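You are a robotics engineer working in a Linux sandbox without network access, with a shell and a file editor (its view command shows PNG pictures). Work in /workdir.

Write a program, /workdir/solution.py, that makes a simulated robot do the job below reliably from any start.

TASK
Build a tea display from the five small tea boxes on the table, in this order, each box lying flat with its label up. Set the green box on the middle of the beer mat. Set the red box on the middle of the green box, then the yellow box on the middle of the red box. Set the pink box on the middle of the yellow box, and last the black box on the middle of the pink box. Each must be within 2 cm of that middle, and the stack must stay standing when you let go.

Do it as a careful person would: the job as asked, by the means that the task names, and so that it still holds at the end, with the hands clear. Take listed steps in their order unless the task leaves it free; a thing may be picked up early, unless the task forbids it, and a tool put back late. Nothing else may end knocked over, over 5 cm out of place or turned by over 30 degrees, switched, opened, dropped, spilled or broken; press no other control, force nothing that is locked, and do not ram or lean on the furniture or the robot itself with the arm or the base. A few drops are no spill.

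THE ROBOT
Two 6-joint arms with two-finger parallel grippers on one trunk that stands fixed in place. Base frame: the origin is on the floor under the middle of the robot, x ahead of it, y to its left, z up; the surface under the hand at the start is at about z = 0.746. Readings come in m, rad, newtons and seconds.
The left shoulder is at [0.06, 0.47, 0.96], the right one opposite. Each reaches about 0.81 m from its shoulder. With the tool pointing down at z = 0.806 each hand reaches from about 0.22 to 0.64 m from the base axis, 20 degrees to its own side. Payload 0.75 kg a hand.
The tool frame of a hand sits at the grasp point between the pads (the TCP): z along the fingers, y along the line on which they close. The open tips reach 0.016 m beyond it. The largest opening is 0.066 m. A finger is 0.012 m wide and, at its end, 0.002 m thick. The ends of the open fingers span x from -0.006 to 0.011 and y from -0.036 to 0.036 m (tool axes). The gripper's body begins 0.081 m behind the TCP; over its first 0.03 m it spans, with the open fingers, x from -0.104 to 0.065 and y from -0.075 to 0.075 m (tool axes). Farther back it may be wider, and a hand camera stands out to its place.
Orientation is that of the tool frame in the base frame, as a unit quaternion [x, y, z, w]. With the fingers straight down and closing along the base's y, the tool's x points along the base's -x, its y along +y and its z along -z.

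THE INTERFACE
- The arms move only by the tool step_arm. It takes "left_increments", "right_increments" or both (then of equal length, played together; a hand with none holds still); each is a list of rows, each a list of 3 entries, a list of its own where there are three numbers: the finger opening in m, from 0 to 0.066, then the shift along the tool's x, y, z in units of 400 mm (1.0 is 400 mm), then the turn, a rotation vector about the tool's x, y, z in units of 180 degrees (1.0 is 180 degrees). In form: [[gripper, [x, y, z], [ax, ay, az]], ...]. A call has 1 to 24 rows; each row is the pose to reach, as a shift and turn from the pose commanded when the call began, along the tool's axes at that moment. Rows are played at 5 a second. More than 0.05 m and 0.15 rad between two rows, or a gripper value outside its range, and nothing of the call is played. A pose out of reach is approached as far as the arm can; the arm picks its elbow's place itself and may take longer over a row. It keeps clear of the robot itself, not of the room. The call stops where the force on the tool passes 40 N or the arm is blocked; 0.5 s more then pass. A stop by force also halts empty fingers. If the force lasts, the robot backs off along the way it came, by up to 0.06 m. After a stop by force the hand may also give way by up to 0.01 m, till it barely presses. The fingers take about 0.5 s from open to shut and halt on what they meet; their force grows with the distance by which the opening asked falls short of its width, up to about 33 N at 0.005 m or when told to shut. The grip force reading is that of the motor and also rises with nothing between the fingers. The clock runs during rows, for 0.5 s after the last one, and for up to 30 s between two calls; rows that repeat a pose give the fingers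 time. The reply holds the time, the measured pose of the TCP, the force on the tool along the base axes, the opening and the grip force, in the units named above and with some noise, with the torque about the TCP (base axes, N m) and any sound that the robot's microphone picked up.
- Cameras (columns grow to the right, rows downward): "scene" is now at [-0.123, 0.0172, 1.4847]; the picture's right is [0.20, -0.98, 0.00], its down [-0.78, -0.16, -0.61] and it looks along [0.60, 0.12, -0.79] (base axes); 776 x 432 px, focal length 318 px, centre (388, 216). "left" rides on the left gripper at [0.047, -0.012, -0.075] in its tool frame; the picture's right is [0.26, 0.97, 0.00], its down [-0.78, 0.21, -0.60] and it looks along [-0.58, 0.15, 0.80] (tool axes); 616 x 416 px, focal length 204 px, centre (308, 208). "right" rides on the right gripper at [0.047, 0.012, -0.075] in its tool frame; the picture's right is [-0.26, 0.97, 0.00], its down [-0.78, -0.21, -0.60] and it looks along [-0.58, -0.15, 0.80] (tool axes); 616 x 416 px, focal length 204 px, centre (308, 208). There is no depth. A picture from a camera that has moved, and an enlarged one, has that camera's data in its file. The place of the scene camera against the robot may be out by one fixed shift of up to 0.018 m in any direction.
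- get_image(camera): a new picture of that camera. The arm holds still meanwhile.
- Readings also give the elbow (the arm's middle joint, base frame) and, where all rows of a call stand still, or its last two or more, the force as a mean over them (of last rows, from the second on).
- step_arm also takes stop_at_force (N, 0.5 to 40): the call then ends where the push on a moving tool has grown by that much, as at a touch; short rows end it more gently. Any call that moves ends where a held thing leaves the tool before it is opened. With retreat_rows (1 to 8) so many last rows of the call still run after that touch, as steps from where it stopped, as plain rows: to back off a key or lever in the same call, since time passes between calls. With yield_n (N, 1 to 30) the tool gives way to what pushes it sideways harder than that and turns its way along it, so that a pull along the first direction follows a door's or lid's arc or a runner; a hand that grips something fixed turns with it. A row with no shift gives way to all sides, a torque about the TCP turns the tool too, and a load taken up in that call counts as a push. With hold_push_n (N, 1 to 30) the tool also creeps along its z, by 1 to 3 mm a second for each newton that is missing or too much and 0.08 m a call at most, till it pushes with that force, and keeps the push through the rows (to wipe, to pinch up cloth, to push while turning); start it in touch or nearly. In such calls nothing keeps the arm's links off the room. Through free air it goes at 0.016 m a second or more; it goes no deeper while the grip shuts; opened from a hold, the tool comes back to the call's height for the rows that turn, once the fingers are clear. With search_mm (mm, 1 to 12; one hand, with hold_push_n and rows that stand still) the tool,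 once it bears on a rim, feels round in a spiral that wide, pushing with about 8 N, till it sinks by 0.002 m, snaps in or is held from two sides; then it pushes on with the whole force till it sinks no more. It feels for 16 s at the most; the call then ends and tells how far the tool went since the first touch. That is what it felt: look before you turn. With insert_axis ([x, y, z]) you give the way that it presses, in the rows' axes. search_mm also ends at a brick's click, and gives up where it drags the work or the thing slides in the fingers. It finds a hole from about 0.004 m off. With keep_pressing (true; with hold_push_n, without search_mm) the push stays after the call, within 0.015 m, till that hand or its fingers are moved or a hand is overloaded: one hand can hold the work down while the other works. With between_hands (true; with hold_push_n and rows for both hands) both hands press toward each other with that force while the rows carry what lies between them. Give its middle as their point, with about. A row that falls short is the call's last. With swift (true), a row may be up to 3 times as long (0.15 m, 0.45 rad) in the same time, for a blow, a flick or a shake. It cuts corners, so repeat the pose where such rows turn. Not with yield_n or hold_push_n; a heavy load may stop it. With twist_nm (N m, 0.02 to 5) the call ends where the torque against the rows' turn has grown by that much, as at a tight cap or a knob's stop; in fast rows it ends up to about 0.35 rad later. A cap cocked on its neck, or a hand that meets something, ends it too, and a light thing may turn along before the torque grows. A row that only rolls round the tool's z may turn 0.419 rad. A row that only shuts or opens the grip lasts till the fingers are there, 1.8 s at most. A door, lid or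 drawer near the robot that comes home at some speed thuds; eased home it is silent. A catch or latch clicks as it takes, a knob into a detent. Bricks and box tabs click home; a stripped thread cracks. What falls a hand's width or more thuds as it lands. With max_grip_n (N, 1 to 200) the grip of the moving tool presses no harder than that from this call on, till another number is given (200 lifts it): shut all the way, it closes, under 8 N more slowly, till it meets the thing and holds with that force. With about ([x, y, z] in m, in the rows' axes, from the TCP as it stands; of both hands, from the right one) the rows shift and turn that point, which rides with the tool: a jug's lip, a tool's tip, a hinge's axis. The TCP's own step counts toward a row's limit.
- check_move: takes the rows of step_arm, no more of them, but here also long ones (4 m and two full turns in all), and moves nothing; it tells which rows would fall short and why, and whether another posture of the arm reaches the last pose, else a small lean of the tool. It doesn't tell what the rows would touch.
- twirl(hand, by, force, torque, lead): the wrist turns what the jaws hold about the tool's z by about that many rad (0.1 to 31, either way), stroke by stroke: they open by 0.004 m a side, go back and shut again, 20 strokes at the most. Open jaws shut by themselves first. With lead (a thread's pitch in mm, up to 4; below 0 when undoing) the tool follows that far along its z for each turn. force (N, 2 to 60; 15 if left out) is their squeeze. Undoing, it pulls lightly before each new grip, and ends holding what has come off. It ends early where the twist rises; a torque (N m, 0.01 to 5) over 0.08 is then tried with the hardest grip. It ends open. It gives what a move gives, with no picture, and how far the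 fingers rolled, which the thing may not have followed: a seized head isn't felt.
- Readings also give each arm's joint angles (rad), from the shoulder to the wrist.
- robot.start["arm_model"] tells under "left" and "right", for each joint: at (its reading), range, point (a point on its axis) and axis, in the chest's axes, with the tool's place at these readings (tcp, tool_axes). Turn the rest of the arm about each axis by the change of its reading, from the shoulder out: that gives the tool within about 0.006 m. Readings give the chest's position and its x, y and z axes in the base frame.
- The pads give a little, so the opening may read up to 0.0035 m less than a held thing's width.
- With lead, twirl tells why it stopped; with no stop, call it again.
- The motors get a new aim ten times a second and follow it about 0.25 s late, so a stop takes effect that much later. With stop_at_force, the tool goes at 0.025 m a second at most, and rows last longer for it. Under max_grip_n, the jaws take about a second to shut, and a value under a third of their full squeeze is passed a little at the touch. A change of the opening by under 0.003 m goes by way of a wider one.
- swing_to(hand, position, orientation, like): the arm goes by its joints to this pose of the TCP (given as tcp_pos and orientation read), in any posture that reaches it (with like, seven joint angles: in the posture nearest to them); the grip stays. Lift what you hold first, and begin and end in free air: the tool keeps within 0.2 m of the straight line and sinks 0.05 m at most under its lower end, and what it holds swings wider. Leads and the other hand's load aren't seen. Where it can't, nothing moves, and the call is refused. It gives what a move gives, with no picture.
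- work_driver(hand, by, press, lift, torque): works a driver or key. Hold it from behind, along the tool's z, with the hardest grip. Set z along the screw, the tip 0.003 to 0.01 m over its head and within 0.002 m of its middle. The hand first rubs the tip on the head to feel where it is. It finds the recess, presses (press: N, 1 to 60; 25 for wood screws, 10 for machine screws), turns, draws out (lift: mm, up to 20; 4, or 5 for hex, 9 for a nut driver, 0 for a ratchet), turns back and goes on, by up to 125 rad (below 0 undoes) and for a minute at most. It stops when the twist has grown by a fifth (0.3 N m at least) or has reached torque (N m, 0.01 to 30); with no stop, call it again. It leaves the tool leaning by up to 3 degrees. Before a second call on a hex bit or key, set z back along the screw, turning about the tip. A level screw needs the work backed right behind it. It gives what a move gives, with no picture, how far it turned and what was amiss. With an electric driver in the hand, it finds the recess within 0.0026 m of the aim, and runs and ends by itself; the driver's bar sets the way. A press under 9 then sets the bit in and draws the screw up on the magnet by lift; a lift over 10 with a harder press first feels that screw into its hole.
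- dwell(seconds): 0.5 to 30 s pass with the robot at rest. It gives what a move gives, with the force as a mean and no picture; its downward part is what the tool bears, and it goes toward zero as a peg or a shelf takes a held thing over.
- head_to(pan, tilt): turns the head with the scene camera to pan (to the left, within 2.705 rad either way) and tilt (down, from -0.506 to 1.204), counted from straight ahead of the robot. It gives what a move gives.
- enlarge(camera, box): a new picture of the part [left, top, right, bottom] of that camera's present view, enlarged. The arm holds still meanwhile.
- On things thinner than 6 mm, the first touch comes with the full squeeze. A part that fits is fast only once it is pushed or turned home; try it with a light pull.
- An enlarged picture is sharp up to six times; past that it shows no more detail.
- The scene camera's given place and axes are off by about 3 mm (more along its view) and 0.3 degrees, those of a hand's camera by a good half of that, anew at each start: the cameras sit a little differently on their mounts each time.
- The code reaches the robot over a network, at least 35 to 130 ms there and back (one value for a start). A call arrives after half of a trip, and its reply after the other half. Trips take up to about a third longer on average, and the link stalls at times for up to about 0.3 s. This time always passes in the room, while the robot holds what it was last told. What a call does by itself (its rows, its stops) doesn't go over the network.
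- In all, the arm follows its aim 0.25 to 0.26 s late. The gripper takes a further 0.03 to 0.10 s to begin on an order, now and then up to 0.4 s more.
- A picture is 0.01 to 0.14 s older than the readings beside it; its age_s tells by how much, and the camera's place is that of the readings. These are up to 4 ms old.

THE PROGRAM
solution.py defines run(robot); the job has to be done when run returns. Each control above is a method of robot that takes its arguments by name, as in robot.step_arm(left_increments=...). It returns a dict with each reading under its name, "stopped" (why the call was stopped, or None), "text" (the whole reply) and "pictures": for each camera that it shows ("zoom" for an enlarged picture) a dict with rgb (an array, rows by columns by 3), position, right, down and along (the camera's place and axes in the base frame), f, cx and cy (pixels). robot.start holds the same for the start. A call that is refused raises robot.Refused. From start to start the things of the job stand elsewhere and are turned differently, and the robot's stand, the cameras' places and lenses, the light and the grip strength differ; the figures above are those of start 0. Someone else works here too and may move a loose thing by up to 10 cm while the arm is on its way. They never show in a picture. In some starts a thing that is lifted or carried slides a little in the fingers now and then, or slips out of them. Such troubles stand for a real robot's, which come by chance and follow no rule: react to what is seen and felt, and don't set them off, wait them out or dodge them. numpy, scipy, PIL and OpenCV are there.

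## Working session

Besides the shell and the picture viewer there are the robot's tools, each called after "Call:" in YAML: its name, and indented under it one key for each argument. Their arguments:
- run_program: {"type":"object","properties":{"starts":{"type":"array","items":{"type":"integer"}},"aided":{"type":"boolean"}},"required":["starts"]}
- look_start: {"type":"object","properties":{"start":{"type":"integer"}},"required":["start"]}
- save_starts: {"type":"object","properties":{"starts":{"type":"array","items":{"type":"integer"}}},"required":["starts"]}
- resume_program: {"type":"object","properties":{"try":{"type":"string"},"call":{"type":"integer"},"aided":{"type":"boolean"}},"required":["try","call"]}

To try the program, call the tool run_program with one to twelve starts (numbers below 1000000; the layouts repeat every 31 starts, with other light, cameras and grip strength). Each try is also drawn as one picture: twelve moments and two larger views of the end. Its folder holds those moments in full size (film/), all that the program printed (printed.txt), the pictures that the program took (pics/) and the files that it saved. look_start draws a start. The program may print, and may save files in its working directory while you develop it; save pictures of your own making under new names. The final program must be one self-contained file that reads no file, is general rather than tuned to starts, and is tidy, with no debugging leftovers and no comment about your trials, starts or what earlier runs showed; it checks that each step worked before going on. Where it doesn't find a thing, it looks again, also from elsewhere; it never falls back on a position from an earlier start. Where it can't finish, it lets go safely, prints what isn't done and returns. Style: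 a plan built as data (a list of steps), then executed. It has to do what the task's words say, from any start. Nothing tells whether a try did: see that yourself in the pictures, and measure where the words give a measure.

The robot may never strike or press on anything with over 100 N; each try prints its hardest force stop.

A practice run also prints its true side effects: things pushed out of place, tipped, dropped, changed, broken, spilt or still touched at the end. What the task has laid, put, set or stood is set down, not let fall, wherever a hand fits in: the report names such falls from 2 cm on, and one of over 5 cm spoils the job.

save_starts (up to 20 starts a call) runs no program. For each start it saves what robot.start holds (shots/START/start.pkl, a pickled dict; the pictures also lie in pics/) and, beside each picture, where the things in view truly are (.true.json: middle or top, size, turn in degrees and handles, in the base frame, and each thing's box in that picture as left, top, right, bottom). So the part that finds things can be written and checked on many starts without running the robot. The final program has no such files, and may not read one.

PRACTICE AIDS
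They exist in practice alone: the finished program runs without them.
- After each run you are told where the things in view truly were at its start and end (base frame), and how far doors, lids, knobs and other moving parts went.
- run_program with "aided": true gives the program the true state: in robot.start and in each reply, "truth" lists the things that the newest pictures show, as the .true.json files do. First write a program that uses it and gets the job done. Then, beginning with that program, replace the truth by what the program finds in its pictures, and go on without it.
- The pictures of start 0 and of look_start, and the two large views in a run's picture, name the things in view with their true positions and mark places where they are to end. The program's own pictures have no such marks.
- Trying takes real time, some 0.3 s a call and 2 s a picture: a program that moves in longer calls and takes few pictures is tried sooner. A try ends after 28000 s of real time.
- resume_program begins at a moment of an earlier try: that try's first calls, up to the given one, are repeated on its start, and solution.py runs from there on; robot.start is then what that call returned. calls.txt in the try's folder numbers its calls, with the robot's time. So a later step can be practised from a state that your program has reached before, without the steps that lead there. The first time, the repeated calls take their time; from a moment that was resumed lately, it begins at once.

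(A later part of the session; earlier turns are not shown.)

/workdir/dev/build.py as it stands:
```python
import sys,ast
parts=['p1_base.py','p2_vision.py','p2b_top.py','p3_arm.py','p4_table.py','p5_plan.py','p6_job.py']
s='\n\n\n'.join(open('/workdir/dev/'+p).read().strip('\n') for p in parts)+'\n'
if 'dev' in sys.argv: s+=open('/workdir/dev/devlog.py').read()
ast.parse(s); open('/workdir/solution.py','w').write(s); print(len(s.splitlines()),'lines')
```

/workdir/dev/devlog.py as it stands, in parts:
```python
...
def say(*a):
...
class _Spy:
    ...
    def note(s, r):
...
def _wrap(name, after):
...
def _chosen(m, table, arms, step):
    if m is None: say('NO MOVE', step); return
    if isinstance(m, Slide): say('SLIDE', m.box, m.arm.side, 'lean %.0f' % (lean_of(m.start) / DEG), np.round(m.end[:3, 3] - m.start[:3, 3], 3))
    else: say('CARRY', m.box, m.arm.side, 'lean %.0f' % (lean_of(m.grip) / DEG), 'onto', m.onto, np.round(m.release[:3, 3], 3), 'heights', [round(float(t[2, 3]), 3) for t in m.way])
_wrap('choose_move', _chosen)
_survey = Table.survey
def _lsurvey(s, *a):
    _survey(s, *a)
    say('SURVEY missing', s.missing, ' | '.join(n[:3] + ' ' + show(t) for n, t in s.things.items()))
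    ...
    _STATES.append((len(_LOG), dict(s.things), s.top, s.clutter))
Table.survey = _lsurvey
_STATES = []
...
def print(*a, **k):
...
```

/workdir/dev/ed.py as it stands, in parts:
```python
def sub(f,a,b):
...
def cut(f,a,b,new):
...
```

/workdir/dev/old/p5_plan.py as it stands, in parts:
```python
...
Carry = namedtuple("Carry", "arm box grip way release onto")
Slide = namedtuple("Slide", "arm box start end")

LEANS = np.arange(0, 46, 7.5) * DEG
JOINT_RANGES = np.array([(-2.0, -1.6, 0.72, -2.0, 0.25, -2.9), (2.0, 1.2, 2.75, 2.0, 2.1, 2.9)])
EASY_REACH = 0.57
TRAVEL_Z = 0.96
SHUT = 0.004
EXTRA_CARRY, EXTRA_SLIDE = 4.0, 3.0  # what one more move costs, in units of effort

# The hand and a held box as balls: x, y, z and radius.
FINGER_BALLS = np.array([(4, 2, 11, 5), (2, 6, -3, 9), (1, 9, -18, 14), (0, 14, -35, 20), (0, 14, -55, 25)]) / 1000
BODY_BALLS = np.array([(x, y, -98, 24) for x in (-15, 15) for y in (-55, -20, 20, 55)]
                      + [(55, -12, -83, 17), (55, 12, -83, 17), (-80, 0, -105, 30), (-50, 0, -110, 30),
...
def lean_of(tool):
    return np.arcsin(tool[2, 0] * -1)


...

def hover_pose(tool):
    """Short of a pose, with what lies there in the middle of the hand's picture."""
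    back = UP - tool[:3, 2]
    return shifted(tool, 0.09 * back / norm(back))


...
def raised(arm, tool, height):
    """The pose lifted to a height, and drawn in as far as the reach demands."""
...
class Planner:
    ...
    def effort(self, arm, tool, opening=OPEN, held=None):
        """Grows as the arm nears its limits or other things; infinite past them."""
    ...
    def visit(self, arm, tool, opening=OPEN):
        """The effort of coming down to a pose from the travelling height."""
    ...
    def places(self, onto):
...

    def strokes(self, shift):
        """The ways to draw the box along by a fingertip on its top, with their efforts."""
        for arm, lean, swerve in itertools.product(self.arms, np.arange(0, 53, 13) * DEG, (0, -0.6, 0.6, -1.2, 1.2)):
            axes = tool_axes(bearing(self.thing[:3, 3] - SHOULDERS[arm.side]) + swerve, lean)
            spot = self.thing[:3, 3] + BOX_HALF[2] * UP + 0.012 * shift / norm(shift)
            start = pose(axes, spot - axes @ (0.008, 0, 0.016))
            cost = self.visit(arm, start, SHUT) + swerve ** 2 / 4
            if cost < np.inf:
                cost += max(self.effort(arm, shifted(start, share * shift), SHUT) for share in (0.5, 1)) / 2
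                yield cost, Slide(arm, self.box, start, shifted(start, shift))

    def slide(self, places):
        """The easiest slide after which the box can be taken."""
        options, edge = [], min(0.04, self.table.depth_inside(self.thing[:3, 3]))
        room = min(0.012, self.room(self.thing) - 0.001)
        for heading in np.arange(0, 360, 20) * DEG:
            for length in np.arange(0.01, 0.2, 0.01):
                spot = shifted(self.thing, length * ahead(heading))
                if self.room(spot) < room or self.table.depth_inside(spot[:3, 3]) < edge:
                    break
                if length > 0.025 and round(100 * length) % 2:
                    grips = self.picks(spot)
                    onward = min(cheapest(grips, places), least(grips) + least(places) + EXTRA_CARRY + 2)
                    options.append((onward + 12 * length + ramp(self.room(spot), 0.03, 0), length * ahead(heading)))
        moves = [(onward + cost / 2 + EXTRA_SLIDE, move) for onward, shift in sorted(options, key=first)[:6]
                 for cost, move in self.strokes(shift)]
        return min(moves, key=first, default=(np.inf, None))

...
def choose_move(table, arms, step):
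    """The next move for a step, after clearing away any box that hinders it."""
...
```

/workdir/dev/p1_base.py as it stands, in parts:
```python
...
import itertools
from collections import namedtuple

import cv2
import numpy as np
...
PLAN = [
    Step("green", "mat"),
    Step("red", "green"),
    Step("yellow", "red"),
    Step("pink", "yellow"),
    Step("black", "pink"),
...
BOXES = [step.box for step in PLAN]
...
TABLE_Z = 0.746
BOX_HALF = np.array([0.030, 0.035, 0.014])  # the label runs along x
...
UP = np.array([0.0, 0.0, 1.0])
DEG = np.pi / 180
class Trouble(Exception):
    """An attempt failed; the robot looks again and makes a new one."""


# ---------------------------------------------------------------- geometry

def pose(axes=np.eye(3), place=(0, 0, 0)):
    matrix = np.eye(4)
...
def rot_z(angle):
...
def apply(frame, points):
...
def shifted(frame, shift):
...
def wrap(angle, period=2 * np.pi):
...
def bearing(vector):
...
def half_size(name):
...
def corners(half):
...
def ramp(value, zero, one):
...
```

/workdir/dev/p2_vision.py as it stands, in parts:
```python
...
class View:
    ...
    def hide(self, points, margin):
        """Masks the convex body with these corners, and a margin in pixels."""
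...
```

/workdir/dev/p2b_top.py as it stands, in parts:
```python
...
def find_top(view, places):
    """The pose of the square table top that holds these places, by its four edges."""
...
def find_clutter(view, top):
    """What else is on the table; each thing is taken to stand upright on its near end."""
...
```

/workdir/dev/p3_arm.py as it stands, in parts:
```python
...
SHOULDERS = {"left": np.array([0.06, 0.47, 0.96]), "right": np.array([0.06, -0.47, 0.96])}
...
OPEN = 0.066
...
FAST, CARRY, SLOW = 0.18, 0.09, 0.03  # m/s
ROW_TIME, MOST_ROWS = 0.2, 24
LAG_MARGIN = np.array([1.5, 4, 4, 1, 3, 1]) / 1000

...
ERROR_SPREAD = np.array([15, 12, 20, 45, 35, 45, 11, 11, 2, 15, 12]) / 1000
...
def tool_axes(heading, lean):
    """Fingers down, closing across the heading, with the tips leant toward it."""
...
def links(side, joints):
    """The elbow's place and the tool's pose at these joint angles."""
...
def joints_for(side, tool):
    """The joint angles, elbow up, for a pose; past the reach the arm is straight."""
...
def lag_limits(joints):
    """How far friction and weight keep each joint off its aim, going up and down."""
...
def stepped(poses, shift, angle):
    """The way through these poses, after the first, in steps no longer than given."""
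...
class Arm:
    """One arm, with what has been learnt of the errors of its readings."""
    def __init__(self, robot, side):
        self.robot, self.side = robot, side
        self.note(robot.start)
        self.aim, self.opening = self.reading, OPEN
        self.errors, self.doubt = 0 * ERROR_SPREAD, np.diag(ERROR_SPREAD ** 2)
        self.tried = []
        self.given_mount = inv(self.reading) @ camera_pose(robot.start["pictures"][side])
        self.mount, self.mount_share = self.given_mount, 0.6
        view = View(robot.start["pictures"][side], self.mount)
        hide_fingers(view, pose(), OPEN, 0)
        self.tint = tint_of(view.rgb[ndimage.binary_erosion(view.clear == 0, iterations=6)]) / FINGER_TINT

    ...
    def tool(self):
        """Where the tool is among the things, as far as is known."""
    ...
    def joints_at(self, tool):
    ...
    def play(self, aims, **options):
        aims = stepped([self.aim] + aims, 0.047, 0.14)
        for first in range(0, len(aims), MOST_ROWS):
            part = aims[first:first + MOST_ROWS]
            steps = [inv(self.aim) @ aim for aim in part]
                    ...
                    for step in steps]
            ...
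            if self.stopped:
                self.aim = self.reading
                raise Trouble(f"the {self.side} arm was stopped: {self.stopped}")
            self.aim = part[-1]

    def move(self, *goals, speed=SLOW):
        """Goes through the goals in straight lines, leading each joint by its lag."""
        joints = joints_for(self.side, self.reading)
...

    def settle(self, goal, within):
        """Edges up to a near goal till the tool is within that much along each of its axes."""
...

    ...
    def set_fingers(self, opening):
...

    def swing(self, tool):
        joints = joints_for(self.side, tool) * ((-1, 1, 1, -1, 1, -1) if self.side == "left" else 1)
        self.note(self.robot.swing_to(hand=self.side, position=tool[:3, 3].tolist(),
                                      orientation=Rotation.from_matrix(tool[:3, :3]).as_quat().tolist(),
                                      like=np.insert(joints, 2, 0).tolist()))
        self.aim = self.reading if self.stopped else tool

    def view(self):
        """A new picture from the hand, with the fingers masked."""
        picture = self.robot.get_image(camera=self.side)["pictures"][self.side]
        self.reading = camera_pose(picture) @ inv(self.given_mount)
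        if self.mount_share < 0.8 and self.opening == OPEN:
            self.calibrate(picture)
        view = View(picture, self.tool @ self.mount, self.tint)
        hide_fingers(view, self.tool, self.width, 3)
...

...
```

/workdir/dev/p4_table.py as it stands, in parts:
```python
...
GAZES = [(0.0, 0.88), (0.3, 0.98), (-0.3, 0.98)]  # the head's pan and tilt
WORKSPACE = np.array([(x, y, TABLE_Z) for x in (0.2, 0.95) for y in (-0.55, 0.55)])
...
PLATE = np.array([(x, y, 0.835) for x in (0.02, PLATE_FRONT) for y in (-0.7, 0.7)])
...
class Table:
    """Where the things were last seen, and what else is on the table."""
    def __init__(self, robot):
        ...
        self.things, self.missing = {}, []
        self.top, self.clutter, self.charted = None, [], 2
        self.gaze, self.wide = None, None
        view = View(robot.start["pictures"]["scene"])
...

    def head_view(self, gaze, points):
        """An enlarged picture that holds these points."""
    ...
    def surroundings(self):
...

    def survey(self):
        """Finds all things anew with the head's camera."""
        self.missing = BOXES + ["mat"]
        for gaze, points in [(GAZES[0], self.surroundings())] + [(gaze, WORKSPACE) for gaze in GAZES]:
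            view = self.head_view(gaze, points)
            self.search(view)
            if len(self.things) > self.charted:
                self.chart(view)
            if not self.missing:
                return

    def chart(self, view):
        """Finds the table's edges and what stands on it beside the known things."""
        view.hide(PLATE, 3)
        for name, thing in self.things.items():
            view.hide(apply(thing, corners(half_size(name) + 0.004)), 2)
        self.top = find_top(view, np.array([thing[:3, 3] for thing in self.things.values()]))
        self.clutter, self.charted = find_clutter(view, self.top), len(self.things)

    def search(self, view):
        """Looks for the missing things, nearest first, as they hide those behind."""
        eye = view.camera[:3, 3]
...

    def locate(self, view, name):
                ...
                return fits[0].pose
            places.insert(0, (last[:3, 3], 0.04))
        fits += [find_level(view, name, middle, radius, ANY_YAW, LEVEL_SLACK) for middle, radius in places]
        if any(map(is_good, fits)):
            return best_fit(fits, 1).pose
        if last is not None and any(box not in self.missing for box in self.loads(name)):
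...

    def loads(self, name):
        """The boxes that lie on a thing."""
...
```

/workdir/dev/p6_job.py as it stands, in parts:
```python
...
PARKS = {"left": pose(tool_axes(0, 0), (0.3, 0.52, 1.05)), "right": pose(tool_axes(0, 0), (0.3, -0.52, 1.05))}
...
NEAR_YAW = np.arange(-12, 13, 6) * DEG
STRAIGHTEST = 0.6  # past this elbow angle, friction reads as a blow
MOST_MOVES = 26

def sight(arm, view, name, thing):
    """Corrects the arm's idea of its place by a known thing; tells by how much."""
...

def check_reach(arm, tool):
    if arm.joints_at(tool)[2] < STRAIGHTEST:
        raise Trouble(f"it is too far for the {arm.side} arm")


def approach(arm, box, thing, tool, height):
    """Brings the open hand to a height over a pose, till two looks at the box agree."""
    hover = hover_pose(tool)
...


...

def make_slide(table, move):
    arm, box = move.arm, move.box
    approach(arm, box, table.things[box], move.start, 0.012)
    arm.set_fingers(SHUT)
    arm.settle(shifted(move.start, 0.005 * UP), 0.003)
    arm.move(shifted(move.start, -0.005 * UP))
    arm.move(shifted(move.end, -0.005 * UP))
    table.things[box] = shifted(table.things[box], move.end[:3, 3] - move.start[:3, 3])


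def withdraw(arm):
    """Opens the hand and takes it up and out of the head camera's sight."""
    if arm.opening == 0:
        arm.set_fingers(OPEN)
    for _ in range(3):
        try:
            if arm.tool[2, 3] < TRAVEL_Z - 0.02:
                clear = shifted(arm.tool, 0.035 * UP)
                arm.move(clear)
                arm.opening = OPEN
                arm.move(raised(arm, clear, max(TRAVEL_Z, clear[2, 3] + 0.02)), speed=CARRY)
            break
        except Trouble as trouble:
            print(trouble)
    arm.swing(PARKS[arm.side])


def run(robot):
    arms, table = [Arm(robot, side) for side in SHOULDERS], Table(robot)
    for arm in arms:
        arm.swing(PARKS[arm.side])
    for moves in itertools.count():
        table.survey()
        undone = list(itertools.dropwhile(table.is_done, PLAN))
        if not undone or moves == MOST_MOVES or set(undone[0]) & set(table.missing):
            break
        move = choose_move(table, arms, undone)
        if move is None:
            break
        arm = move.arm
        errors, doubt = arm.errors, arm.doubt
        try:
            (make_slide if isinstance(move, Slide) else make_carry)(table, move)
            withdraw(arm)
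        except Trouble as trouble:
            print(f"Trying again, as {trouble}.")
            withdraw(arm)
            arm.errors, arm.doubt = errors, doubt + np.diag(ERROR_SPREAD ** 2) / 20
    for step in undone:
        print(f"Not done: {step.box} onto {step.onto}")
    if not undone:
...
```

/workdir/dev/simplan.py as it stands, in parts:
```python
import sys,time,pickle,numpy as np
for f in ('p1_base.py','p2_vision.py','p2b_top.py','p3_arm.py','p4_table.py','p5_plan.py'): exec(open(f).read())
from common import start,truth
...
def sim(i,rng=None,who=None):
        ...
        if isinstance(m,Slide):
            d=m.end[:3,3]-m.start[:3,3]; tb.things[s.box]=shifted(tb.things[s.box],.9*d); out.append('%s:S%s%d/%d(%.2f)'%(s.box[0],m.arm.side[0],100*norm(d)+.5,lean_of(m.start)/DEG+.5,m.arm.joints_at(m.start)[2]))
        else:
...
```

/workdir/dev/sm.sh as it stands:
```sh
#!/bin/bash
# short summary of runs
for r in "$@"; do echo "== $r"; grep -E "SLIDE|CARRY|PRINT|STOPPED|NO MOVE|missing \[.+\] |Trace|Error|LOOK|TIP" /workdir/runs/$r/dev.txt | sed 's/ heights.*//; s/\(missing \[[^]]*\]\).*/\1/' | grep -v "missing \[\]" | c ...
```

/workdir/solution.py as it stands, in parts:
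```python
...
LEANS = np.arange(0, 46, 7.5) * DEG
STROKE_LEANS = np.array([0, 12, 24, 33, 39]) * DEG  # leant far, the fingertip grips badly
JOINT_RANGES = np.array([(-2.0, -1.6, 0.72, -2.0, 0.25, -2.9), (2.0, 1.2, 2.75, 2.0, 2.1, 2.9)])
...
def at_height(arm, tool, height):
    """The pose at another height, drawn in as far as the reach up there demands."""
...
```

```bash
cd /workdir/dev; cat > lagstat.py <<'E'
import re,glob,numpy as np,sys
for f in sorted(glob.glob('../runs/%s*/dev.txt'%sys.argv[1])):
    dz={'l':[],'r':[]}
    for l in open(f):
        m=re.search(r'move (\w) t \S+ \[(.*?)\] err mm \[(.*?)\].* dz (\S+) elbow',l)
        if m: dz[m[1]].append((float(m[4]),float(m[2].split()[2])))
    print(f.split('/')[2],*['%s n%d dz pct %s'%(s,len(d),np.percentile([x for x,z in d if z<.93],[0,10,50,90,100]).round(1)) for s,d in dz.items() if d])
E
python3 lagstat.py 021; python3 lagstat.py 012; grep -A1 -E "STOPPED" ../runs/023_start26/dev.txt | grep move | cut -c1-190;  grep "  move" ../runs/023_start16/dev.txt | sed -n '8,14p;26,31p' | cut -c1-190
```

```text
021_start0 l n12 dz pct [-3.5 -2.8 -0.2  2.   2.3] r n83 dz pct [-5.7 -4.  -0.1  3.3  6.5]
021_start1 l n83 dz pct [-5.2 -2.8 -0.4  1.4  2.9] r n17 dz pct [-3.3 -2.7 -0.1  6.6  6.8]
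021_start21 l n83 dz pct [-6.6 -3.8 -0.6  2.2  3.3] r n18 dz pct [-3.6 -2.8 -0.2  3.6  4.6]
021_start22 l n76 dz pct [-4.7 -3.  -0.4  1.8  3.6] r n9 dz pct [-1.8 -1.3  0.1  4.8  4.9]
021_start23 l n8 dz pct [-1.7 -1.4  0.2  5.9  6. ] r n76 dz pct [-6.2 -3.2 -0.2  2.8  6.2]
021_start24 l n73 dz pct [-5.4 -2.8 -0.3  2.5  5.2] r n10 dz pct [-3.5 -0.9  1.   6.7  6.8]
021_start25 l n77 dz pct [-6.9 -3.1 -0.5  1.6  3.8] r n9 dz pct [-3.2 -2.4  0.3  6.2  6.2]
021_start26 l n46 dz pct [-6.6 -3.8 -0.2  2.2  3. ] r n37 dz pct [-4.9 -3.   0.   2.1  6.9]
021_start27 l n78 dz pct [-6.2 -3.6 -1.   2.5  6.7]
021_start28 l n40 dz pct [-4.  -2.4 -0.8  2.1  4.6] r n28 dz pct [-4.8 -1.6  0.4  2.9  5.8]
021_start29 l n70 dz pct [-5.9 -3.4  0.2  2.4  3.9] r n25 dz pct [-3.6 -2.1  0.2  6.6  8.2]
021_start30 r n87 dz pct [-4.4 -3.2  0.1  3.4  6.5]
012_start10 l n87 dz pct [-5.  -3.4 -0.4  2.3  6.8] r n9 dz pct [-4.3 -4.2  0.7  7.3  7.8]
012_start11 r n5 dz pct [-5.8 -5.3 -3.5 -2.  -1.6]
012_start12 l n80 dz pct [-4.5 -2.6  0.1  2.7  4.4] r n10 dz pct [-4.8 -4.3  1.6  7.   7.3]
012_start13 l n51 dz pct [-4.  -2.6  0.   3.5  7.3] r n54 dz pct [-6.9 -3.3 -0.2  3.4  5.3]
012_start14 l n15 dz pct [-2.8 -1.9  0.4  2.4  3.5]
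012_start15 l n42 dz pct [-2.9 -1.2 -0.   1.   3.1] r n27 dz pct [-5.  -3.2 -0.7  0.9  3.6]
012_start16
012_start17 l n79 dz pct [-5.  -2.9 -0.2  3.4  6.9] r n36 dz pct [-4.  -2.6  0.2  3.8  7.2]
012_start18 l n78 dz pct [-4.6 -2.8 -0.   2.4  3.7] r n49 dz pct [-6.7 -4.1  0.   4.3  7.7]
012_start19 l n37 dz pct [-7.7 -4.7 -0.9  4.3  5.2] r n58 dz pct [-3.9 -2.4 -0.   2.2  3.3]
012_start20 l n28 dz pct [-5.7 -2.3 -0.7  2.6  3. ] r n57 dz pct [-5.1 -2.3 -0.2  2.2  6.6]
012_start9 l n67 dz pct [-5.6 -2.1 -0.3  3.2  6.3]
[13]   move l t 19.6 [0.608 0.009 0.815] err mm [-3.   0.6 -2.9] deg [ 0.1 -0.3 -0.1] dz 4.1 elbow 0.50 lag [0 0 0 0 0 0] F [-12  10   1] w 0.0661
[14]   move l t 20.6 [0.604 0.012 0.815] err mm [-13.2   0.6  -9.8] deg [-0.2 -1.5 -0. ] dz 15.7 elbow 0.58 lag [0 0 0 0 0 0] F [-28  24   2] w 0.0661
[15]   move l t 21.7 [0.598 0.017 0.815] err mm [-22.8   0.4 -13.8] deg [-0.  -2.1 -0.1] dz 24.6 elbow 0.62 lag [0 0 0 0 0 0] F [-28  23   1] w 0.0661
[16]   move l t 22.9 [0.592 0.022 0.815] err mm [-35.9  -0.  -17. ] deg [ 0.1 -2.9 -0.2] dz 34.9 elbow 0.64 lag [0 0 0 0 0 0] F [-28  23   1] w 0.0661
[31]   move r t 48.9 [ 0.604 -0.012  0.815] err mm [-1.   1.1  0.1] deg [-0.5 -0.   0.1] dz 0.5 elbow 0.59 lag [0 0 0 0 0 0] F [-21 -18   0] w 0.0661
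[11]   move l t 16.8 [0.61  0.007 0.83 ] err mm [-16.   -0.  -16.4] deg [-0.2 -1.8 -0. ] dz 22.7 elbow 0.42 lag [0 0 0 0 0 0] F [ 14 -12   1] w 0.066
[12]   move l t 18.8 [0.611 0.006 0.815] err mm [-30.6   2.5 -30.4] deg [ 0.  -3.5 -0.1] dz 42.6 elbow 0.42 lag [0 0 0 0 0 0] F [ 12 -10   1] w 0.066
[13]   move l t 21.2 [0.608 0.009 0.815] err mm [-11.8  -0.4  -8.1] deg [-0.2 -1.6 -0. ] dz 13.5 elbow 0.48 lag [  1  -7 -20   4   5  -3] F [-17  15   3] w 0.066
[14]   move l t 22.5 [0.604 0.012 0.815] err mm [-6.4 -0.8 -7.1] deg [-0.2 -0.9 -0.1] dz 9.5 elbow 0.62 lag [ -6  31   0  12  -8 -14] F [ 27 -24  -6] w 0.066
[15]   move l t 23.9 [0.598 0.017 0.815] err mm [-13.9   0.4 -11.3] deg [ 0.4 -2.   0.1] dz 17.3 elbow 0.71 lag [ -2  28   8  -3 -11   1] F [ 28 -23  -6] w 0.066
[16]   move l t 25.4 [0.592 0.022 0.815] err mm [-15.8  -1.5 -12.5] deg [ 0.2 -2.1  0.2] dz 19.4 elbow 0.80 lag [ 2 29  2 -8 -4  9] F [ 25 -21  -5] w 0.066
[17]   move l t 27.4 [0.576 0.035 0.815] err mm [-14.7   1.7 -11.7] deg [-0.3 -2.1 -0.3] dz 18.1 elbow 1.00 lag [-2 27  3  2 -7 -3] F [ 23 -19  -6] w 0.066
[30]   move r t 49.0 [ 0.608 -0.009  0.815] err mm [ 0.9 -0.4  1.1] deg [-0.2  0.4  0.3] dz -1.4 elbow 0.48 lag [0 0 0 0 0 0] F [-28 -24   3] w 0.0659
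[31]   move r t 50.0 [ 0.604 -0.012  0.815] err mm [-1.3  0.1  2.3] deg [0.  0.  0.1] dz -1.1 elbow 0.56 lag [0 0 0 0 0 0] F [-29 -23   2] w 0.0659
[32]   move r t 51.0 [ 0.598 -0.017  0.815] err mm [-10.4  -0.2  -2.2] deg [ 0.1 -0.9 -0.2] dz 7.9 elbow 0.63 lag [0 0 0 0 0 0] F [-27 -23   2] w 0.0659
[33]   move r t 52.1 [ 0.592 -0.022  0.815] err mm [-17.5   0.   -4.3] deg [-0.  -1.3  0.1] dz 13.8 elbow 0.70 lag [0 0 0 0 0 0] F [-27 -22   2] w 0.0659
[34]   move r t 54.0 [ 0.576 -0.035  0.815] err mm [-10.8  -0.6  -5.4] deg [ 0.4 -1.8 -0.1] dz 10.7 elbow 0.99 lag [  1  44  -8 -14  -9  14] F [25 20 -6] w 0.0659
[35]   move r t 56.2 [ 0.581 -0.032  0.861] err mm [-5.2  1.3 -5. ] deg [-0.4 -0.5 -0.1] dz 7.1 elbow 0.97 lag [ 1 42  6 -3 -6  5] F [ 0  1 -9] w 0.0659
```

```bash
cd /workdir/dev; cat > slides.py <<'E'
import re,glob,sys,numpy as np
for f in sorted(glob.glob('../runs/%s*/dev.txt'%sys.argv[1])):
    last=None; sl=None
    for l in open(f):
        if 'SURVEY' in l:
            cur={m[0]:np.array([float(x) for x in m[1:]]) for m in re.findall(r'(\w\w\w) \(([-\d.]+) ([-\d.]+) ([-\d.]+)\) yaw ([-\d.]+)',l)}
            if sl:
                d=cur[sl[0]]-last[sl[0]]; u=sl[2]/np.linalg.norm(sl[2])
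                print(f.split('/')[2],sl[0],'lean',sl[1],'plan %.0f got %.0f side %.0f dyaw %.0f'%(1e3*np.linalg.norm(sl[2]),1e3*d[:2]@u,1e3*(d[0]*u[1]-d[1]*u[0]),(d[3]+90)%180-90), 'F',F[-3:-1] if len(F)>2 else F)
            last=cur; sl=None
        m=re.search(r'SLIDE (\w\w\w)\w* (\w+) lean (\S+) \[(.*)\]',l)
        if m: sl=(m[1],m[3],np.array([float(x) for x in m[4].split()[:2]])); F=[]
        m=re.search(r'dz (\S+) elbow (\S+).* F \[(.*?)\]',l)
        if m and sl and float(m[1])>3.5: F.append((m[2],round(np.linalg.norm([float(x) for x in m[3].split()]))))
        if 'PRINT' in l: sl=None
E
python3 slides.py '0[012][128]'
```

```text
008_start2 gre lean 26 plan 50 got 44 side 1 dyaw 0 F [('1.20', 14), ('1.49', 21)]
008_start3 red lean 39 plan 50 got 46 side -4 dyaw -1 F [('1.11', 19), ('1.43', 20)]
008_start6 gre lean 39 plan 170 got 154 side 7 dyaw 0 F [('0.83', 24), ('1.19', 25)]
008_start8 red lean 26 plan 90 got 87 side -1 dyaw -1 F [('1.06', 12), ('1.60', 20)]
012_start10 gre lean 39 plan 70 got 69 side 0 dyaw 1 F [('0.92', 8), ('0.73', 15)]
012_start10 red lean 26 plan 90 got 86 side -1 dyaw 0 F [('0.99', 8), ('1.45', 21)]
012_start10 bla lean -0 plan 50 got 45 side -0 dyaw -0 F [('2.16', 20), ('2.01', 31)]
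012_start12 gre lean 39 plan 70 got 55 side 4 dyaw 0 F [('1.16', 7), ('1.07', 12)]
012_start13 red lean 39 plan 50 got 49 side -3 dyaw 0 F [('0.89', 5), ('0.88', 27)]
012_start17 pin lean 39 plan 110 got 109 side 2 dyaw -0 F [('1.00', 9), ('1.64', 20)]
012_start17 bla lean 46 plan 150 got 3 side 0 dyaw 0 F [('0.77', 27)]
012_start17 bla lean 46 plan 150 got 5 side 0 dyaw 0 F [('0.81', 26)]
012_start17 bla lean 46 plan 130 got 4 side 0 dyaw 0 F [('0.86', 26)]
012_start17 bla lean 39 plan 130 got 128 side 1 dyaw -0 F [('0.73', 29), ('1.52', 12)]
012_start18 gre lean 39 plan 70 got 16 side -0 dyaw -1 F [('1.09', 7)]
012_start18 gre lean 39 plan 50 got 44 side -2 dyaw 0 F [('1.02', 7), ('1.02', 24)]
012_start19 red lean -0 plan 30 got 27 side 3 dyaw 0 F [('1.23', 19), ('1.24', 16)]
012_start19 pin lean -0 plan 30 got 29 side -2 dyaw 0 F [('1.26', 20), ('1.16', 23)]
012_start20 gre lean 39 plan 130 got 125 side 1 dyaw -1 F [('0.95', 25), ('1.49', 18)]
021_start0 gre lean 24 plan 100 got 100 side 2 dyaw 0 F [('1.26', 10), ('1.56', 21)]
021_start1 gre lean 39 plan 180 got 0 side 5 dyaw -1 F [('1.06', 24)]
021_start1 gre lean 33 plan 140 got 135 side 4 dyaw -1 F [('0.85', 27), ('0.78', 29)]
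021_start22 yel lean -0 plan 70 got 67 side 0 dyaw 0 F [('1.48', 16), ('1.37', 21)]
021_start23 red lean 24 plan 70 got 67 side -5 dyaw 1 F [('1.15', 14), ('1.21', 21)]
021_start24 gre lean 33 plan 100 got 99 side 1 dyaw 0 F [('1.10', 9), ('1.26', 4)]
021_start25 gre lean 39 plan 170 got 169 side -1 dyaw 1 F [('1.04', 20), ('1.22', 12)]
021_start26 gre lean 33 plan 120 got 123 side -1 dyaw -0 F [('0.98', 18), ('1.70', 18)]
021_start27 gre lean 24 plan 60 got 60 side -2 dyaw 2 F [('1.08', 16), ('1.47', 23)]
021_start29 bla lean 12 plan 70 got 69 side -1 dyaw 0 F [('1.33', 11), ('1.01', 27)]
021_start30 red lean 33 plan 180 got 179 side -2 dyaw -0 F [('0.74', 10), ('0.74', 24)]
```

```bash
cd /workdir/dev; mkdir -p old/v3; cp p*.py old/v3/; python3 - <<'E'
from ed import *
# ---- base
sub('p1_base.py','''    """An attempt failed; the robot looks again and makes a new one."""
''','''    """An attempt failed; the robot looks again and makes a new one."""


class TooFar(Trouble):
    """Seen from near by, a pose has turned out to be beyond the arm."""
''')
# ---- arm
sub('p3_arm.py',"self.aim, self.opening = self.reading, OPEN\n","self.aim, self.sag, self.opening = self.reading, 0, OPEN\n")
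sub('p3_arm.py','''                self.aim = self.reading
                raise Trouble(f"the {self.side} arm was stopped: {self.stopped}")
            self.aim = part[-1]
''','''                self.halt()
            self.aim = part[-1]

    def halt(self):
        """After a stop the arm's aim is its reading, and the motors bear its weight beyond that."""
        self.aim, self.sag = self.reading, lag_limits(joints_for(self.side, self.reading)).mean(axis=0)
        raise Trouble(f"the {self.side} arm was {self.stopped}")
''')
cut('p3_arm.py','    def move(self','    def settle','''    def aims_for(self, way):
        """The aims that take the tool along a way, each joint being led by its lag."""
        joints = joints_for(self.side, self.reading)
        lag, limits, aims = joints - joints_for(self.side, self.aim), lag_limits(joints) - self.sag, []
        for wanted in map(self.joints_at, way):
            up, down = wanted - joints > 0.0008, wanted - joints < -0.0008
            excess, limits = lag - limits, lag_limits(wanted) - self.sag
            lag = np.select([up, down], [limits[0] + np.minimum(excess[0], LAG_MARGIN),
                                         limits[1] + np.maximum(excess[1], -LAG_MARGIN)], lag)
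            joints = np.where(up | down, wanted, joints)
            aims.append(links(self.side, joints - lag)[1])
        return aims + aims[-1:]

    def move(self, *goals, speed=SLOW):
        """Goes through the goals in straight lines; a stretched arm's friction may stop it a few times."""
        way = stepped([self.tool, *goals], speed * ROW_TIME, 4 * speed * ROW_TIME + 0.01)
        for spare in (3, 2, 1, 0):
            try:
                return self.play(self.aims_for(way))
            except Trouble:
                if not spare or "force" not in self.stopped or self.joints_at(self.tool)[2] > STRETCHED:
                    raise
                way = way[np.argmin([norm((tool - self.tool)[:3, 3]) for tool in way]):]

''')
sub('p3_arm.py',"LAG_MARGIN =","STRETCHED = 0.9  # an elbow angle\nLAG_MARGIN =")
cut('p3_arm.py','    def swing(self','    def view','''    def swing(self, tool):
        joints = joints_for(self.side, tool) * ((-1, 1, 1, -1, 1, -1) if self.side == "left" else 1)
        try:
            self.note(self.robot.swing_to(hand=self.side, position=tool[:3, 3].tolist(),
                                          orientation=Rotation.from_matrix(tool[:3, :3]).as_quat().tolist(),
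                                          like=np.insert(joints, 2, 0).tolist()))
        except self.robot.Refused:
            self.move(tool, speed=FAST)
            return
        if self.stopped:
            self.halt()
        self.aim, self.sag = tool, 0

''')
# ---- plan
sub('p5_plan.py','Slide = namedtuple("Slide", "arm box start end")','Slide = namedtuple("Slide", "arm box way opening shift")')
cut('p5_plan.py','STROKE_LEANS =','JOINT_RANGES','''SHUT = 0.004
# The hand's lean, roll and opening for a slide.  Leant far, a fingertip grips badly, so the
# hand rolls till one finger's pad lies on the box and the other finger hangs before it.
STROKES = ([(lean * DEG, 0, SHUT) for lean in (0, 12, 24, 33, 39)]
           + [(lean * DEG, roll * DEG, 0.021 / np.sin(lean * DEG)) for lean in (33, 41, 48) for roll in (-90, 90)])
''')
sub('p5_plan.py',"SHUT = 0.004\nEXTRA","EXTRA")
sub('p5_plan.py',"return np.arcsin(tool[2, 0] * -1)","return np.arccos(min(-tool[2, 2], 1))")
sub('p5_plan.py','def hover_pose(tool):','''def stroke_pose(spot, heading, lean, roll, opening):
    """The tool's pose with a fingertip on a spot."""
    axes = tool_axes(heading, lean) @ rot_z(roll)
    return pose(axes, spot - axes @ (0.008 * np.cos(roll), opening / 2 * np.sin(roll), 0.016))


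def hover_pose(tool):''')
cut('p5_plan.py','    def strokes(self','    def slide','''    def strokes(self, shift):
        """The ways to draw the box along by a fingertip on its top, with their efforts."""
        middle, forward = self.thing[:3, 3] + BOX_HALF[2] * UP, shift / norm(shift)
        to_edge = 1 / abs(forward @ self.thing[:3, :3] / BOX_HALF).max()
        for arm, (lean, roll, opening) in itertools.product(self.arms, STROKES):
            outward = bearing(middle - SHOULDERS[arm.side])
            spot = middle + forward * (to_edge - min(0.018, opening * np.cos(lean) - 0.004) if roll else 0.012)
            for heading in [bearing(-shift)] if roll else outward + np.array([0, -0.6, 0.6, -1.2, 1.2]):
                start = stroke_pose(spot, heading, lean, roll, opening)
                cost = self.visit(arm, start, opening) + wrap(heading - outward) ** 2 / 4
                cost += 1 if roll else 3 * ramp(lean, 0.55, 0.7)
                for eased in {lean, min(lean, max(lean - 0.2, 0.45))} if cost < np.inf else ():
                    way = [start] + [stroke_pose(spot + length * forward, heading, eased, roll, opening)
                                     for length in (min(norm(shift), 0.04), norm(shift))]
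                    strain = max(self.effort(arm, tool, opening) for tool in stepped(way, 0.03, 0.2))
                    yield cost + strain / 2 + eased, Slide(arm, self.box, way, opening, shift)

''')
# ---- job
cut('p6_job.py','def make_slide','def withdraw','''def make_slide(table, move):
    arm, box, start = move.arm, move.box, move.way[0]
    approach(arm, box, table.things[box], start, 0.012 if move.opening == SHUT else 0.027)
    arm.set_fingers(move.opening)
    arm.settle(shifted(start, 0.005 * UP), 0.002)
    arm.move(shifted(start, -0.005 * UP))
    arm.move(*(shifted(tool, -0.005 * UP) for tool in move.way[1:]))
    table.things[box] = shifted(table.things[box], move.shift)


''')
cut('p6_job.py','def check_reach','def approach','''def check_reach(arm, tool):
    _, shoulder, elbow, *_ = arm.joints_at(tool)
    if shoulder > JOINT_RANGES[1, 1] + 0.02 or elbow < JOINT_RANGES[0, 2] - 0.1:
        raise TooFar(f"it is too far for the {arm.side} arm")


''')
sub('p6_job.py',"STRAIGHTEST = 0.6  # past this elbow angle, friction reads as a blow\nMOST_MOVES = 26","LOOK_Z = 1.0\nLOOK_SPOTS = [np.array([x, y, TABLE_Z]) for x in (0.3, 0.58) for y in (0, 0.27, -0.27)]\nMOST_MOVES = 30")
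cut('p6_job.py','def withdraw',None,'''def withdraw(arm):
    """Opens the hand and takes it up and out of the head camera's sight."""
    for _ in range(3):
        try:
            if arm.opening == 0:
                arm.set_fingers(OPEN)
            if arm.tool[2, 3] < TRAVEL_Z - 0.02:
                clear = shifted(arm.tool, 0.035 * UP)
                arm.move(clear)
                arm.opening = OPEN
                arm.move(raised(arm, clear, max(TRAVEL_Z, clear[2, 3] + 0.05)), speed=CARRY)
            arm.swing(PARKS[arm.side])
            return
        except Trouble as trouble:
            print(f"While withdrawing, {trouble}.")


def attempt(table, move):
    """Makes a move; if it fails, what the arm learnt on the way is not trusted."""
    arm = move.arm
    errors, doubt = arm.errors, arm.doubt
    try:
        (make_slide if isinstance(move, Slide) else make_carry)(table, move)
        withdraw(arm)
    except Trouble as trouble:
        print(f"Trying again, as {trouble}.")
        withdraw(arm)
        arm.doubt = doubt + np.diag(ERROR_SPREAD ** 2) / 20
        if not isinstance(trouble, TooFar):
            arm.errors = errors


def look_at(table, arm, spot):
    """Seeks the missing things with a hand's camera, which takes its bearings from the others."""
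    outward = (spot - SHOULDERS[arm.side]) * (1, 1, 0)
    place = spot - outward * min(0.17 / norm(outward), 1 - 0.27 / norm(outward))
    errors, doubt = arm.errors, arm.doubt
    with suppress(Trouble):
        arm.move(at_height(arm, pose(tool_axes(bearing(outward), 0), place), LOOK_Z), speed=FAST)
        view = arm.view()
        for name, thing in table.things.items():
            if name not in table.missing and not table.loads(name):
                with suppress(Trouble):
                    sight(arm, view, name, thing)
                view.camera = arm.tool @ arm.mount
        table.search(view)
    arm.errors, arm.doubt = errors, doubt
    withdraw(arm)


def find_all(table, arms):
    """Looks with the head, then with the hands: where a missing thing was, and all over."""
    table.survey()
    spots = [table.things[name][:3, 3] for name in table.missing if name in table.things] + LOOK_SPOTS
    for spot in spots:
        for arm in sorted(arms, key=lambda arm: norm(spot - SHOULDERS[arm.side])):
            if table.missing and norm(spot - SHOULDERS[arm.side]) < 0.9:
                look_at(table, arm, spot)
    table.chart()


def run(robot):
    arms, table = [Arm(robot, side) for side in SHOULDERS], Table(robot)
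    for arm in arms:
        withdraw(arm)
    for moves in itertools.count():
        find_all(table, arms)
        undone = list(itertools.dropwhile(table.is_done, PLAN))
        if not undone or moves == MOST_MOVES or set(undone[0]) & set(table.missing):
            break
        move = choose_move(table, arms, undone)
        if move is None:
            break
        attempt(table, move)
    for step in undone:
        print(f"Not done: {step.box} onto {step.onto}")
    if not undone:
        print("The display stands.")
''')
sub('p1_base.py',"from collections import namedtuple\n","from collections import namedtuple\nfrom contextlib import suppress\n")
# ---- table
sub('p4_table.py',"self.charted = None, [], 2\n        self.gaze, self.wide = None, None","self.charted = None, [], 0\n        self.gaze, self.wide, self.overview = None, None, None")
cut('p4_table.py','    def survey','    def search','''    def survey(self):
        """Finds all things anew with the head's camera."""
        self.missing = BOXES + ["mat"]
        for gaze, points in [(GAZES[0], self.surroundings())] + [(gaze, WORKSPACE) for gaze in GAZES]:
            if self.missing:
                view = self.head_view(gaze, points)
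                self.search(view)
                if gaze == GAZES[0]:
                    self.overview = view

    def chart(self):
        """Finds the table's edges and what stands on it beside the things, once more of those are known."""
        if len(self.things) > self.charted:
            view, self.charted = self.overview, len(self.things)
            view.hide(PLATE, 3)
            for name, thing in self.things.items():
                view.hide(apply(thing, corners(half_size(name) + 0.006)), 2)
            self.top = find_top(view, np.array([thing[:3, 3] for thing in self.things.values()]))
            self.clutter = find_clutter(view, self.top)

''')
sub('p4_table.py',"            places.insert(0, (last[:3, 3], 0.04))\n",'''            places.insert(0, (last[:3, 3], 0.04))
        places += [(self.things[box][:3, 3] + 2 * half * UP, 0.04) for box in BOXES
                   if box not in self.missing and name != "mat"]
''')
sub('devlog.py',"lean_of(m.start) / DEG), np.round(m.end[:3, 3] - m.start[:3, 3], 3))","lean_of(m.way[0]) / DEG), np.round(m.shift, 3), 'w %.3f' % m.opening, 'to %.0f' % (lean_of(m.way[-1]) / DEG))")
sub('devlog.py',"_survey = Table.survey\ndef _lsurvey(s, *a):\n    _survey(s, *a)","_wrap('look_at', lambda r, t, arm, spot: say('LOOK', arm.side, spot.round(2), 'still', t.missing))\n_survey = Table.chart\ndef _lsurvey(s, *a):\n    _survey(s, *a)")
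sub('devlog.py',"Table.survey = _lsurvey","Table.chart = _lsurvey")
sub('simplan.py',"d=m.end[:3,3]-m.start[:3,3];","d=m.shift;")
sub('simplan.py',"'%s:S%s%d/%d(%.2f)'%(s.box[0],m.arm.side[0],100*norm(d)+.5,lean_of(m.start)/DEG+.5,m.arm.joints_at(m.start)[2])","'%s:%s%s%d/%d(%.2f)'%(s.box[0],'S' if m.opening==SHUT else 'P',m.arm.side[0],100*norm(d)+.5,lean_of(m.way[0])/DEG+.5,m.arm.joints_at(m.way[0])[2])")
E
export OMP_NUM_THREADS=1 OPENBLAS_NUM_THREADS=1; (for s in 2 3 4; do timeout 570 python3 simplan.py $s > s$s.txt 2>&1; done &) ; timeout 570 python3 simplan.py | sed 's/([0-9.,]*)//g' | grep -E ":[SP]|STUCK" | sed 's/ .:C[lr][0-9]*//g' | paste -sd'|'; sleep 200; grep -hE "STUCK|Error" s[234].txt;  wc -l s[234].txt
```

```text
0 4.9/6.0 g:Sr6/12 p:Tl15|1 3.1/3.7 g:Sr16/33|2 4.7/9.2 g:Sr4/24 r:Tl38 y:Tr0|3 2.5/5.3 r:Sl4/24|5 3.0/5.6 g:Sr16/33 r:Sl7/24 y:Sr16/0|6 1.8/2.2 g:Sr17/33|8 2.2/4.5 r:Sr9/24|10 1.8/5.0 r:Sl8/24 b:Sl4/0|11 2.7/4.1 g:Tr45 y:Sr13/33|12 8.4/10.1 g:Sr10/33 p:Tl0|13 2.4/4.6 r:Sl6/33|14 0.4/1.0 r:Sl5/24|16 1.3/1.6 g:Sr5/24|17 2.6/11.4 r:Sr3/12 p:Sr10/24 b:Pl15/33|18 3.2/7.3 g:Sr7/33 g:Tr38 y:Tr8|19 2.3/3.4 r:Sl3/0 y:Sr7/0|20 0.9/1.1 g:Sr10/33|22 1.5/1.6 y:Sr8/0|23 1.5/2.9 r:Sl7/24|24 0.7/1.0 g:Sr8/33|25 0.7/0.9 g:Sr16/33|26 0.8/1.1 g:Sr12/33|27 1.8/2.1 g:Sl7/24|30 1.2/2.2 r:Sr10/33
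18 7.5/7.5 ~green STUCK green[ 0.74 -0.08]r=0.779[0.6  0.06]
5 1.3/2.7 g:Sr16/33(1.01) g:Cl45(0.95,0.87) ~red STUCK red[0.73 0.16]r=0.740[0.65 0.1 ]
   31 s2.txt
   31 s3.txt
   31 s4.txt
   93 total
```

```bash
cd /workdir/dev; python3 build.py dev
```

```text
1393 lines
```

Call:
run_program:
  starts: [11,17,14,35]
  aided: true

```text
start 11: the program ran to its end; ended at 30 s after 14 calls; force stops 0; side effects: none; picture: runs/024_start11/film.png
truly, at the start (base frame, m): mint packet middle [0.637, -0.085, 0.76], turned 99.0 degrees; beer mat middle [0.602, 0.081, 0.747], turned 67.0 degrees; rooibos packet middle [0.631, 0.385, 0.76], turned -172.0 degrees; linden packet middle [0.521, -0.047, 0.76], turned 126.0 degrees; jasmine packet middle [0.369, 0.22, 0.76], turned -78.0 degrees; black tea packet middle [0.358, 0.02, 0.76], turned 23.0 degrees
truly, at the end (base frame, m): mint packet middle [0.727, -0.105, 0.76], turned 92.0 degrees; beer mat middle [0.602, 0.081, 0.747], turned 67.0 degrees; rooibos packet middle [0.631, 0.385, 0.76], turned -172.0 degrees; linden packet middle [0.521, -0.047, 0.76], turned 126.0 degrees; jasmine packet middle [0.369, 0.22, 0.76], turned -78.0 degrees; black tea packet middle [0.358, 0.02, 0.76], turned 23.0 degrees
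Trying again, as green is not where it was.
Not done: green onto mat
Not done: red onto green
Not done: yellow onto red
Not done: pink onto yellow
Not done: black onto pink

start 17: the program ran to its end; ended at 315 s after 179 calls; force stops 0; side effects: none; picture: runs/024_start17/film.png
truly, at the start (base frame, m): mint packet middle [0.527, 0.279, 0.76], turned 0.0 degrees; beer mat middle [0.496, 0.05, 0.747], turned -24.0 degrees; rooibos packet middle [0.454, -0.075, 0.76], turned 150.0 degrees; linden packet middle [0.749, 0.327, 0.76], turned 111.0 degrees; jasmine packet middle [0.657, -0.176, 0.76], turned -143.0 degrees; black tea packet middle [0.635, 0.062, 0.76], turned 166.0 degrees; table menu middle [0.309, -0.09, 0.816], turned 90.0 degrees; salt cellar middle [0.289, 0.03, 0.785], turned -90.0 degrees; pepper pot middle [0.289, 0.08, 0.785], turned -90.0 degrees
truly, at the end (base frame, m): mint packet middle [0.496, 0.049, 0.762], turned 46.0 degrees; beer mat middle [0.496, 0.05, 0.747], turned -24.0 degrees; rooibos packet middle [0.497, 0.05, 0.79], turned 141.0 degrees; linden packet middle [0.497, 0.049, 0.818], turned 17.0 degrees; jasmine packet middle [0.498, 0.052, 0.846], turned -39.0 degrees; black tea packet middle [0.497, 0.052, 0.874], turned -134.0 degrees
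The display stands.

start 14: the program ran to its end; ended at 242 s after 142 calls; force stops 0; side effects: none; picture: runs/024_start14/film.png
truly, at the start (base frame, m): mint packet middle [0.554, -0.011, 0.76], turned -140.0 degrees; beer mat middle [0.583, 0.142, 0.747], turned -69.0 degrees; rooibos packet middle [0.66, 0.242, 0.76], turned 5.0 degrees; linden packet middle [0.354, -0.022, 0.76], turned 39.0 degrees; jasmine packet middle [0.34, 0.222, 0.76], turned 42.0 degrees; black tea packet middle [0.454, 0.096, 0.76], turned 50.0 degrees
truly, at the end (base frame, m): mint packet middle [0.583, 0.14, 0.762], turned -64.0 degrees; beer mat middle [0.585, 0.141, 0.747], turned -69.0 degrees; rooibos packet middle [0.586, 0.139, 0.79], turned 58.0 degrees; linden packet middle [0.586, 0.137, 0.818], turned 59.0 degrees; jasmine packet middle [0.586, 0.136, 0.846], turned 58.0 degrees; black tea packet middle [0.584, 0.135, 0.874], turned 58.0 degrees
The display stands.

start 35: the program ran to its end; ended at 302 s after 182 calls; force stops 0; side effects: none; picture: runs/024_start35/film.png
truly, at the start (base frame, m): mint packet middle [0.586, 0.091, 0.76], turned -83.0 degrees; beer mat middle [0.398, 0.218, 0.747], turned -1.0 degrees; rooibos packet middle [0.544, 0.347, 0.76], turned 83.0 degrees; linden packet middle [0.354, -0.078, 0.76], turned 45.0 degrees; jasmine packet middle [0.354, 0.362, 0.76], turned 58.0 degrees; black tea packet middle [0.266, 0.216, 0.76], turned -27.0 degrees
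truly, at the end (base frame, m): mint packet middle [0.403, 0.213, 0.762], turned 173.0 degrees; beer mat middle [0.399, 0.217, 0.747], turned -1.0 degrees; rooibos packet middle [0.406, 0.21, 0.79], turned 53.0 degrees; linden packet middle [0.405, 0.209, 0.818], turned 53.0 degrees; jasmine packet middle [0.405, 0.206, 0.846], turned 53.0 degrees; black tea packet middle [0.406, 0.204, 0.874], turned 53.0 degrees
The display stands.
```

```bash
cd /workdir/dev; ./sm.sh 024_start17 024_start35; cut -c1-200 ../runs/024_start11/dev.txt; python3 slides.py 024
```

```text
== 024_start17
[6] CARRY green left lean 15 onto mat [0.488 0.051 0.772]
[31] SLIDE red right lean 12 [ 0.059 -0.01   0.   ] w 0.004 to 12
[46] CARRY red right lean 38 onto green [0.485 0.04  0.8  ]
[69] CARRY yellow left lean 45 onto red [0.488 0.059 0.828]
[97] SLIDE pink right lean 33 [-0.087 -0.05   0.   ] w 0.004 to 26
[113] CARRY pink right lean 38 onto yellow [0.487 0.041 0.856]
[139] SLIDE black left lean 33 [-0.075  0.13   0.   ] w 0.039 to 26
[155] CARRY black left lean 23 onto pink [0.489 0.054 0.884]
[180] PRINT The display stands.
== 024_start35
[16] LOOK left [0.3  0.   0.75] still []
[16] CARRY green left lean 45 onto mat [0.411 0.224 0.772]
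[53] LOOK left [0.55 0.35 0.76] still []
[53] CARRY red left lean 0 onto green [0.416 0.208 0.8  ]
[87] LOOK left [0.42 0.21 0.76] still []
[87] CARRY yellow left lean 15 onto red [0.413 0.209 0.828]
[121] LOOK left [0.36 0.36 0.76] still []
[121] CARRY pink left lean 0 onto yellow [0.417 0.205 0.856]
[157] LOOK left [0.42 0.21 0.76] still []
[157] CARRY black left lean 0 onto pink [0.416 0.201 0.884]
[183] PRINT The display stands.
[6] SURVEY missing [] gre (0.6592 -0.0815 0.7600) yaw 98.3 tilt 0.0 | red (0.6511 0.3965 0.7600) yaw 7.5 tilt 0.0 | yel (0.5407 -0.0431 0.7600) yaw 125.5 tilt 0.0 | pin (0.3855 0.2283 0.7600) yaw 102.
[6]  TRUTH gre (0.6370 -0.0850 0.7600) yaw 99.0 tilt 0.0 | red (0.6310 0.3850 0.7600) yaw -172.0 tilt 0.0 | yel (0.5210 -0.0470 0.7600) yaw 126.0 tilt 0.0 | pin (0.3690 0.2200 0.7600) yaw -78.0 tilt 0
[6] CARRY green right lean 45 onto None [ 0.424 -0.068  0.769] heights [0.797, 0.847, 0.847, 0.799]
[7]   move r t 18.8 [ 0.614 -0.088  0.96 ] err mm [ 2.4  1.1 -1.9] deg [-0.1  0.1 -0.1] dz -0.3 elbow 0.93 lag [ 1 -1 28 -1 -3  3] F [-19 -18  -2] w 0.0657
[8]   move r t 20.7 [ 0.614 -0.088  0.852] err mm [ 1.3 -0.4  1.3] deg [-0.1 -0.1  0. ] dz -1.8 elbow 1.06 lag [ 2  1 10 -2 -3  3] F [2 2 5] w 0.0657
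[9]    sight green share 0.93 vis 0.82 off [-22.2   0.4   0.6] turn [-1.3 -1.6  1.5]
[10]   move r t 23.3 [ 0.648 -0.083  0.808] err mm [ 5.7 -2.2  3.1] deg [ 0.4  0.8 -0.1] dz -6.2 elbow 0.98 lag [  2   6  12  10   9 -10] F [-16 -15   6] w 0.0657
[11]    sight green None
[11] PRINT Trying again, as green is not where it was.
[12]   move r t 25.5 [ 0.647 -0.085  0.837] err mm [1.  0.3 0.4] deg [0.  0.  0.1] dz -1.0 elbow 0.98 lag [ 2 53 10 -4  0  8] F [12 12 -8] w 0.0657
[13]   move r t 27.7 [ 0.641 -0.091  0.96 ] err mm [2.5 1.5 2.9] deg [-0.1  0.3 -0.4] dz -3.8 elbow 0.88 lag [ 2 60  3  1  2 -1] F [ 0  1 -9] w 0.0657
[15] SURVEY missing [] gre (0.7509 -0.1019 0.7600) yaw 93.0 tilt 0.0 | red (0.6540 0.3970 0.7600) yaw 7.4 tilt 0.0 | yel (0.5405 -0.0432 0.7600) yaw 125.9 tilt 0.0 | pin (0.3854 0.2279 0.7600) yaw 101
[15]  TRUTH gre (0.7270 -0.1050 0.7600) yaw 92.0 tilt 0.0 | red (0.6310 0.3850 0.7600) yaw -172.0 tilt 0.0 | yel (0.5210 -0.0470 0.7600) yaw 126.0 tilt 0.0 | pin (0.3690 0.2200 0.7600) yaw -78.0 tilt 
[15] NO MOVE [Step(box='green', onto='mat'), Step(box='red', onto='green'), Step(box='yellow', onto='red'), Step(box='pink', onto='yellow'), Step(box='black', onto='pink')]
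[15] PRINT Not done: green onto mat
[15] PRINT Not done: red onto green
[15] PRINT Not done: yellow onto red
[15] PRINT Not done: pink onto yellow
[15] PRINT Not done: black onto pink
024_start14 red lean 24 plan 50 got 50 side 1 dyaw 0 F [('1.03', 10), ('1.37', 22)]
024_start17 red lean 12 plan 60 got 60 side -1 dyaw 0 F [('1.18', 10), ('0.87', 32)]
024_start17 pin lean 33 plan 100 got 97 side -1 dyaw -0 F [('1.05', 5), ('1.06', 11)]
024_start17 bla lean 33 plan 150 got 147 side 0 dyaw -1 F [('0.92', 10), ('1.60', 18)]
```

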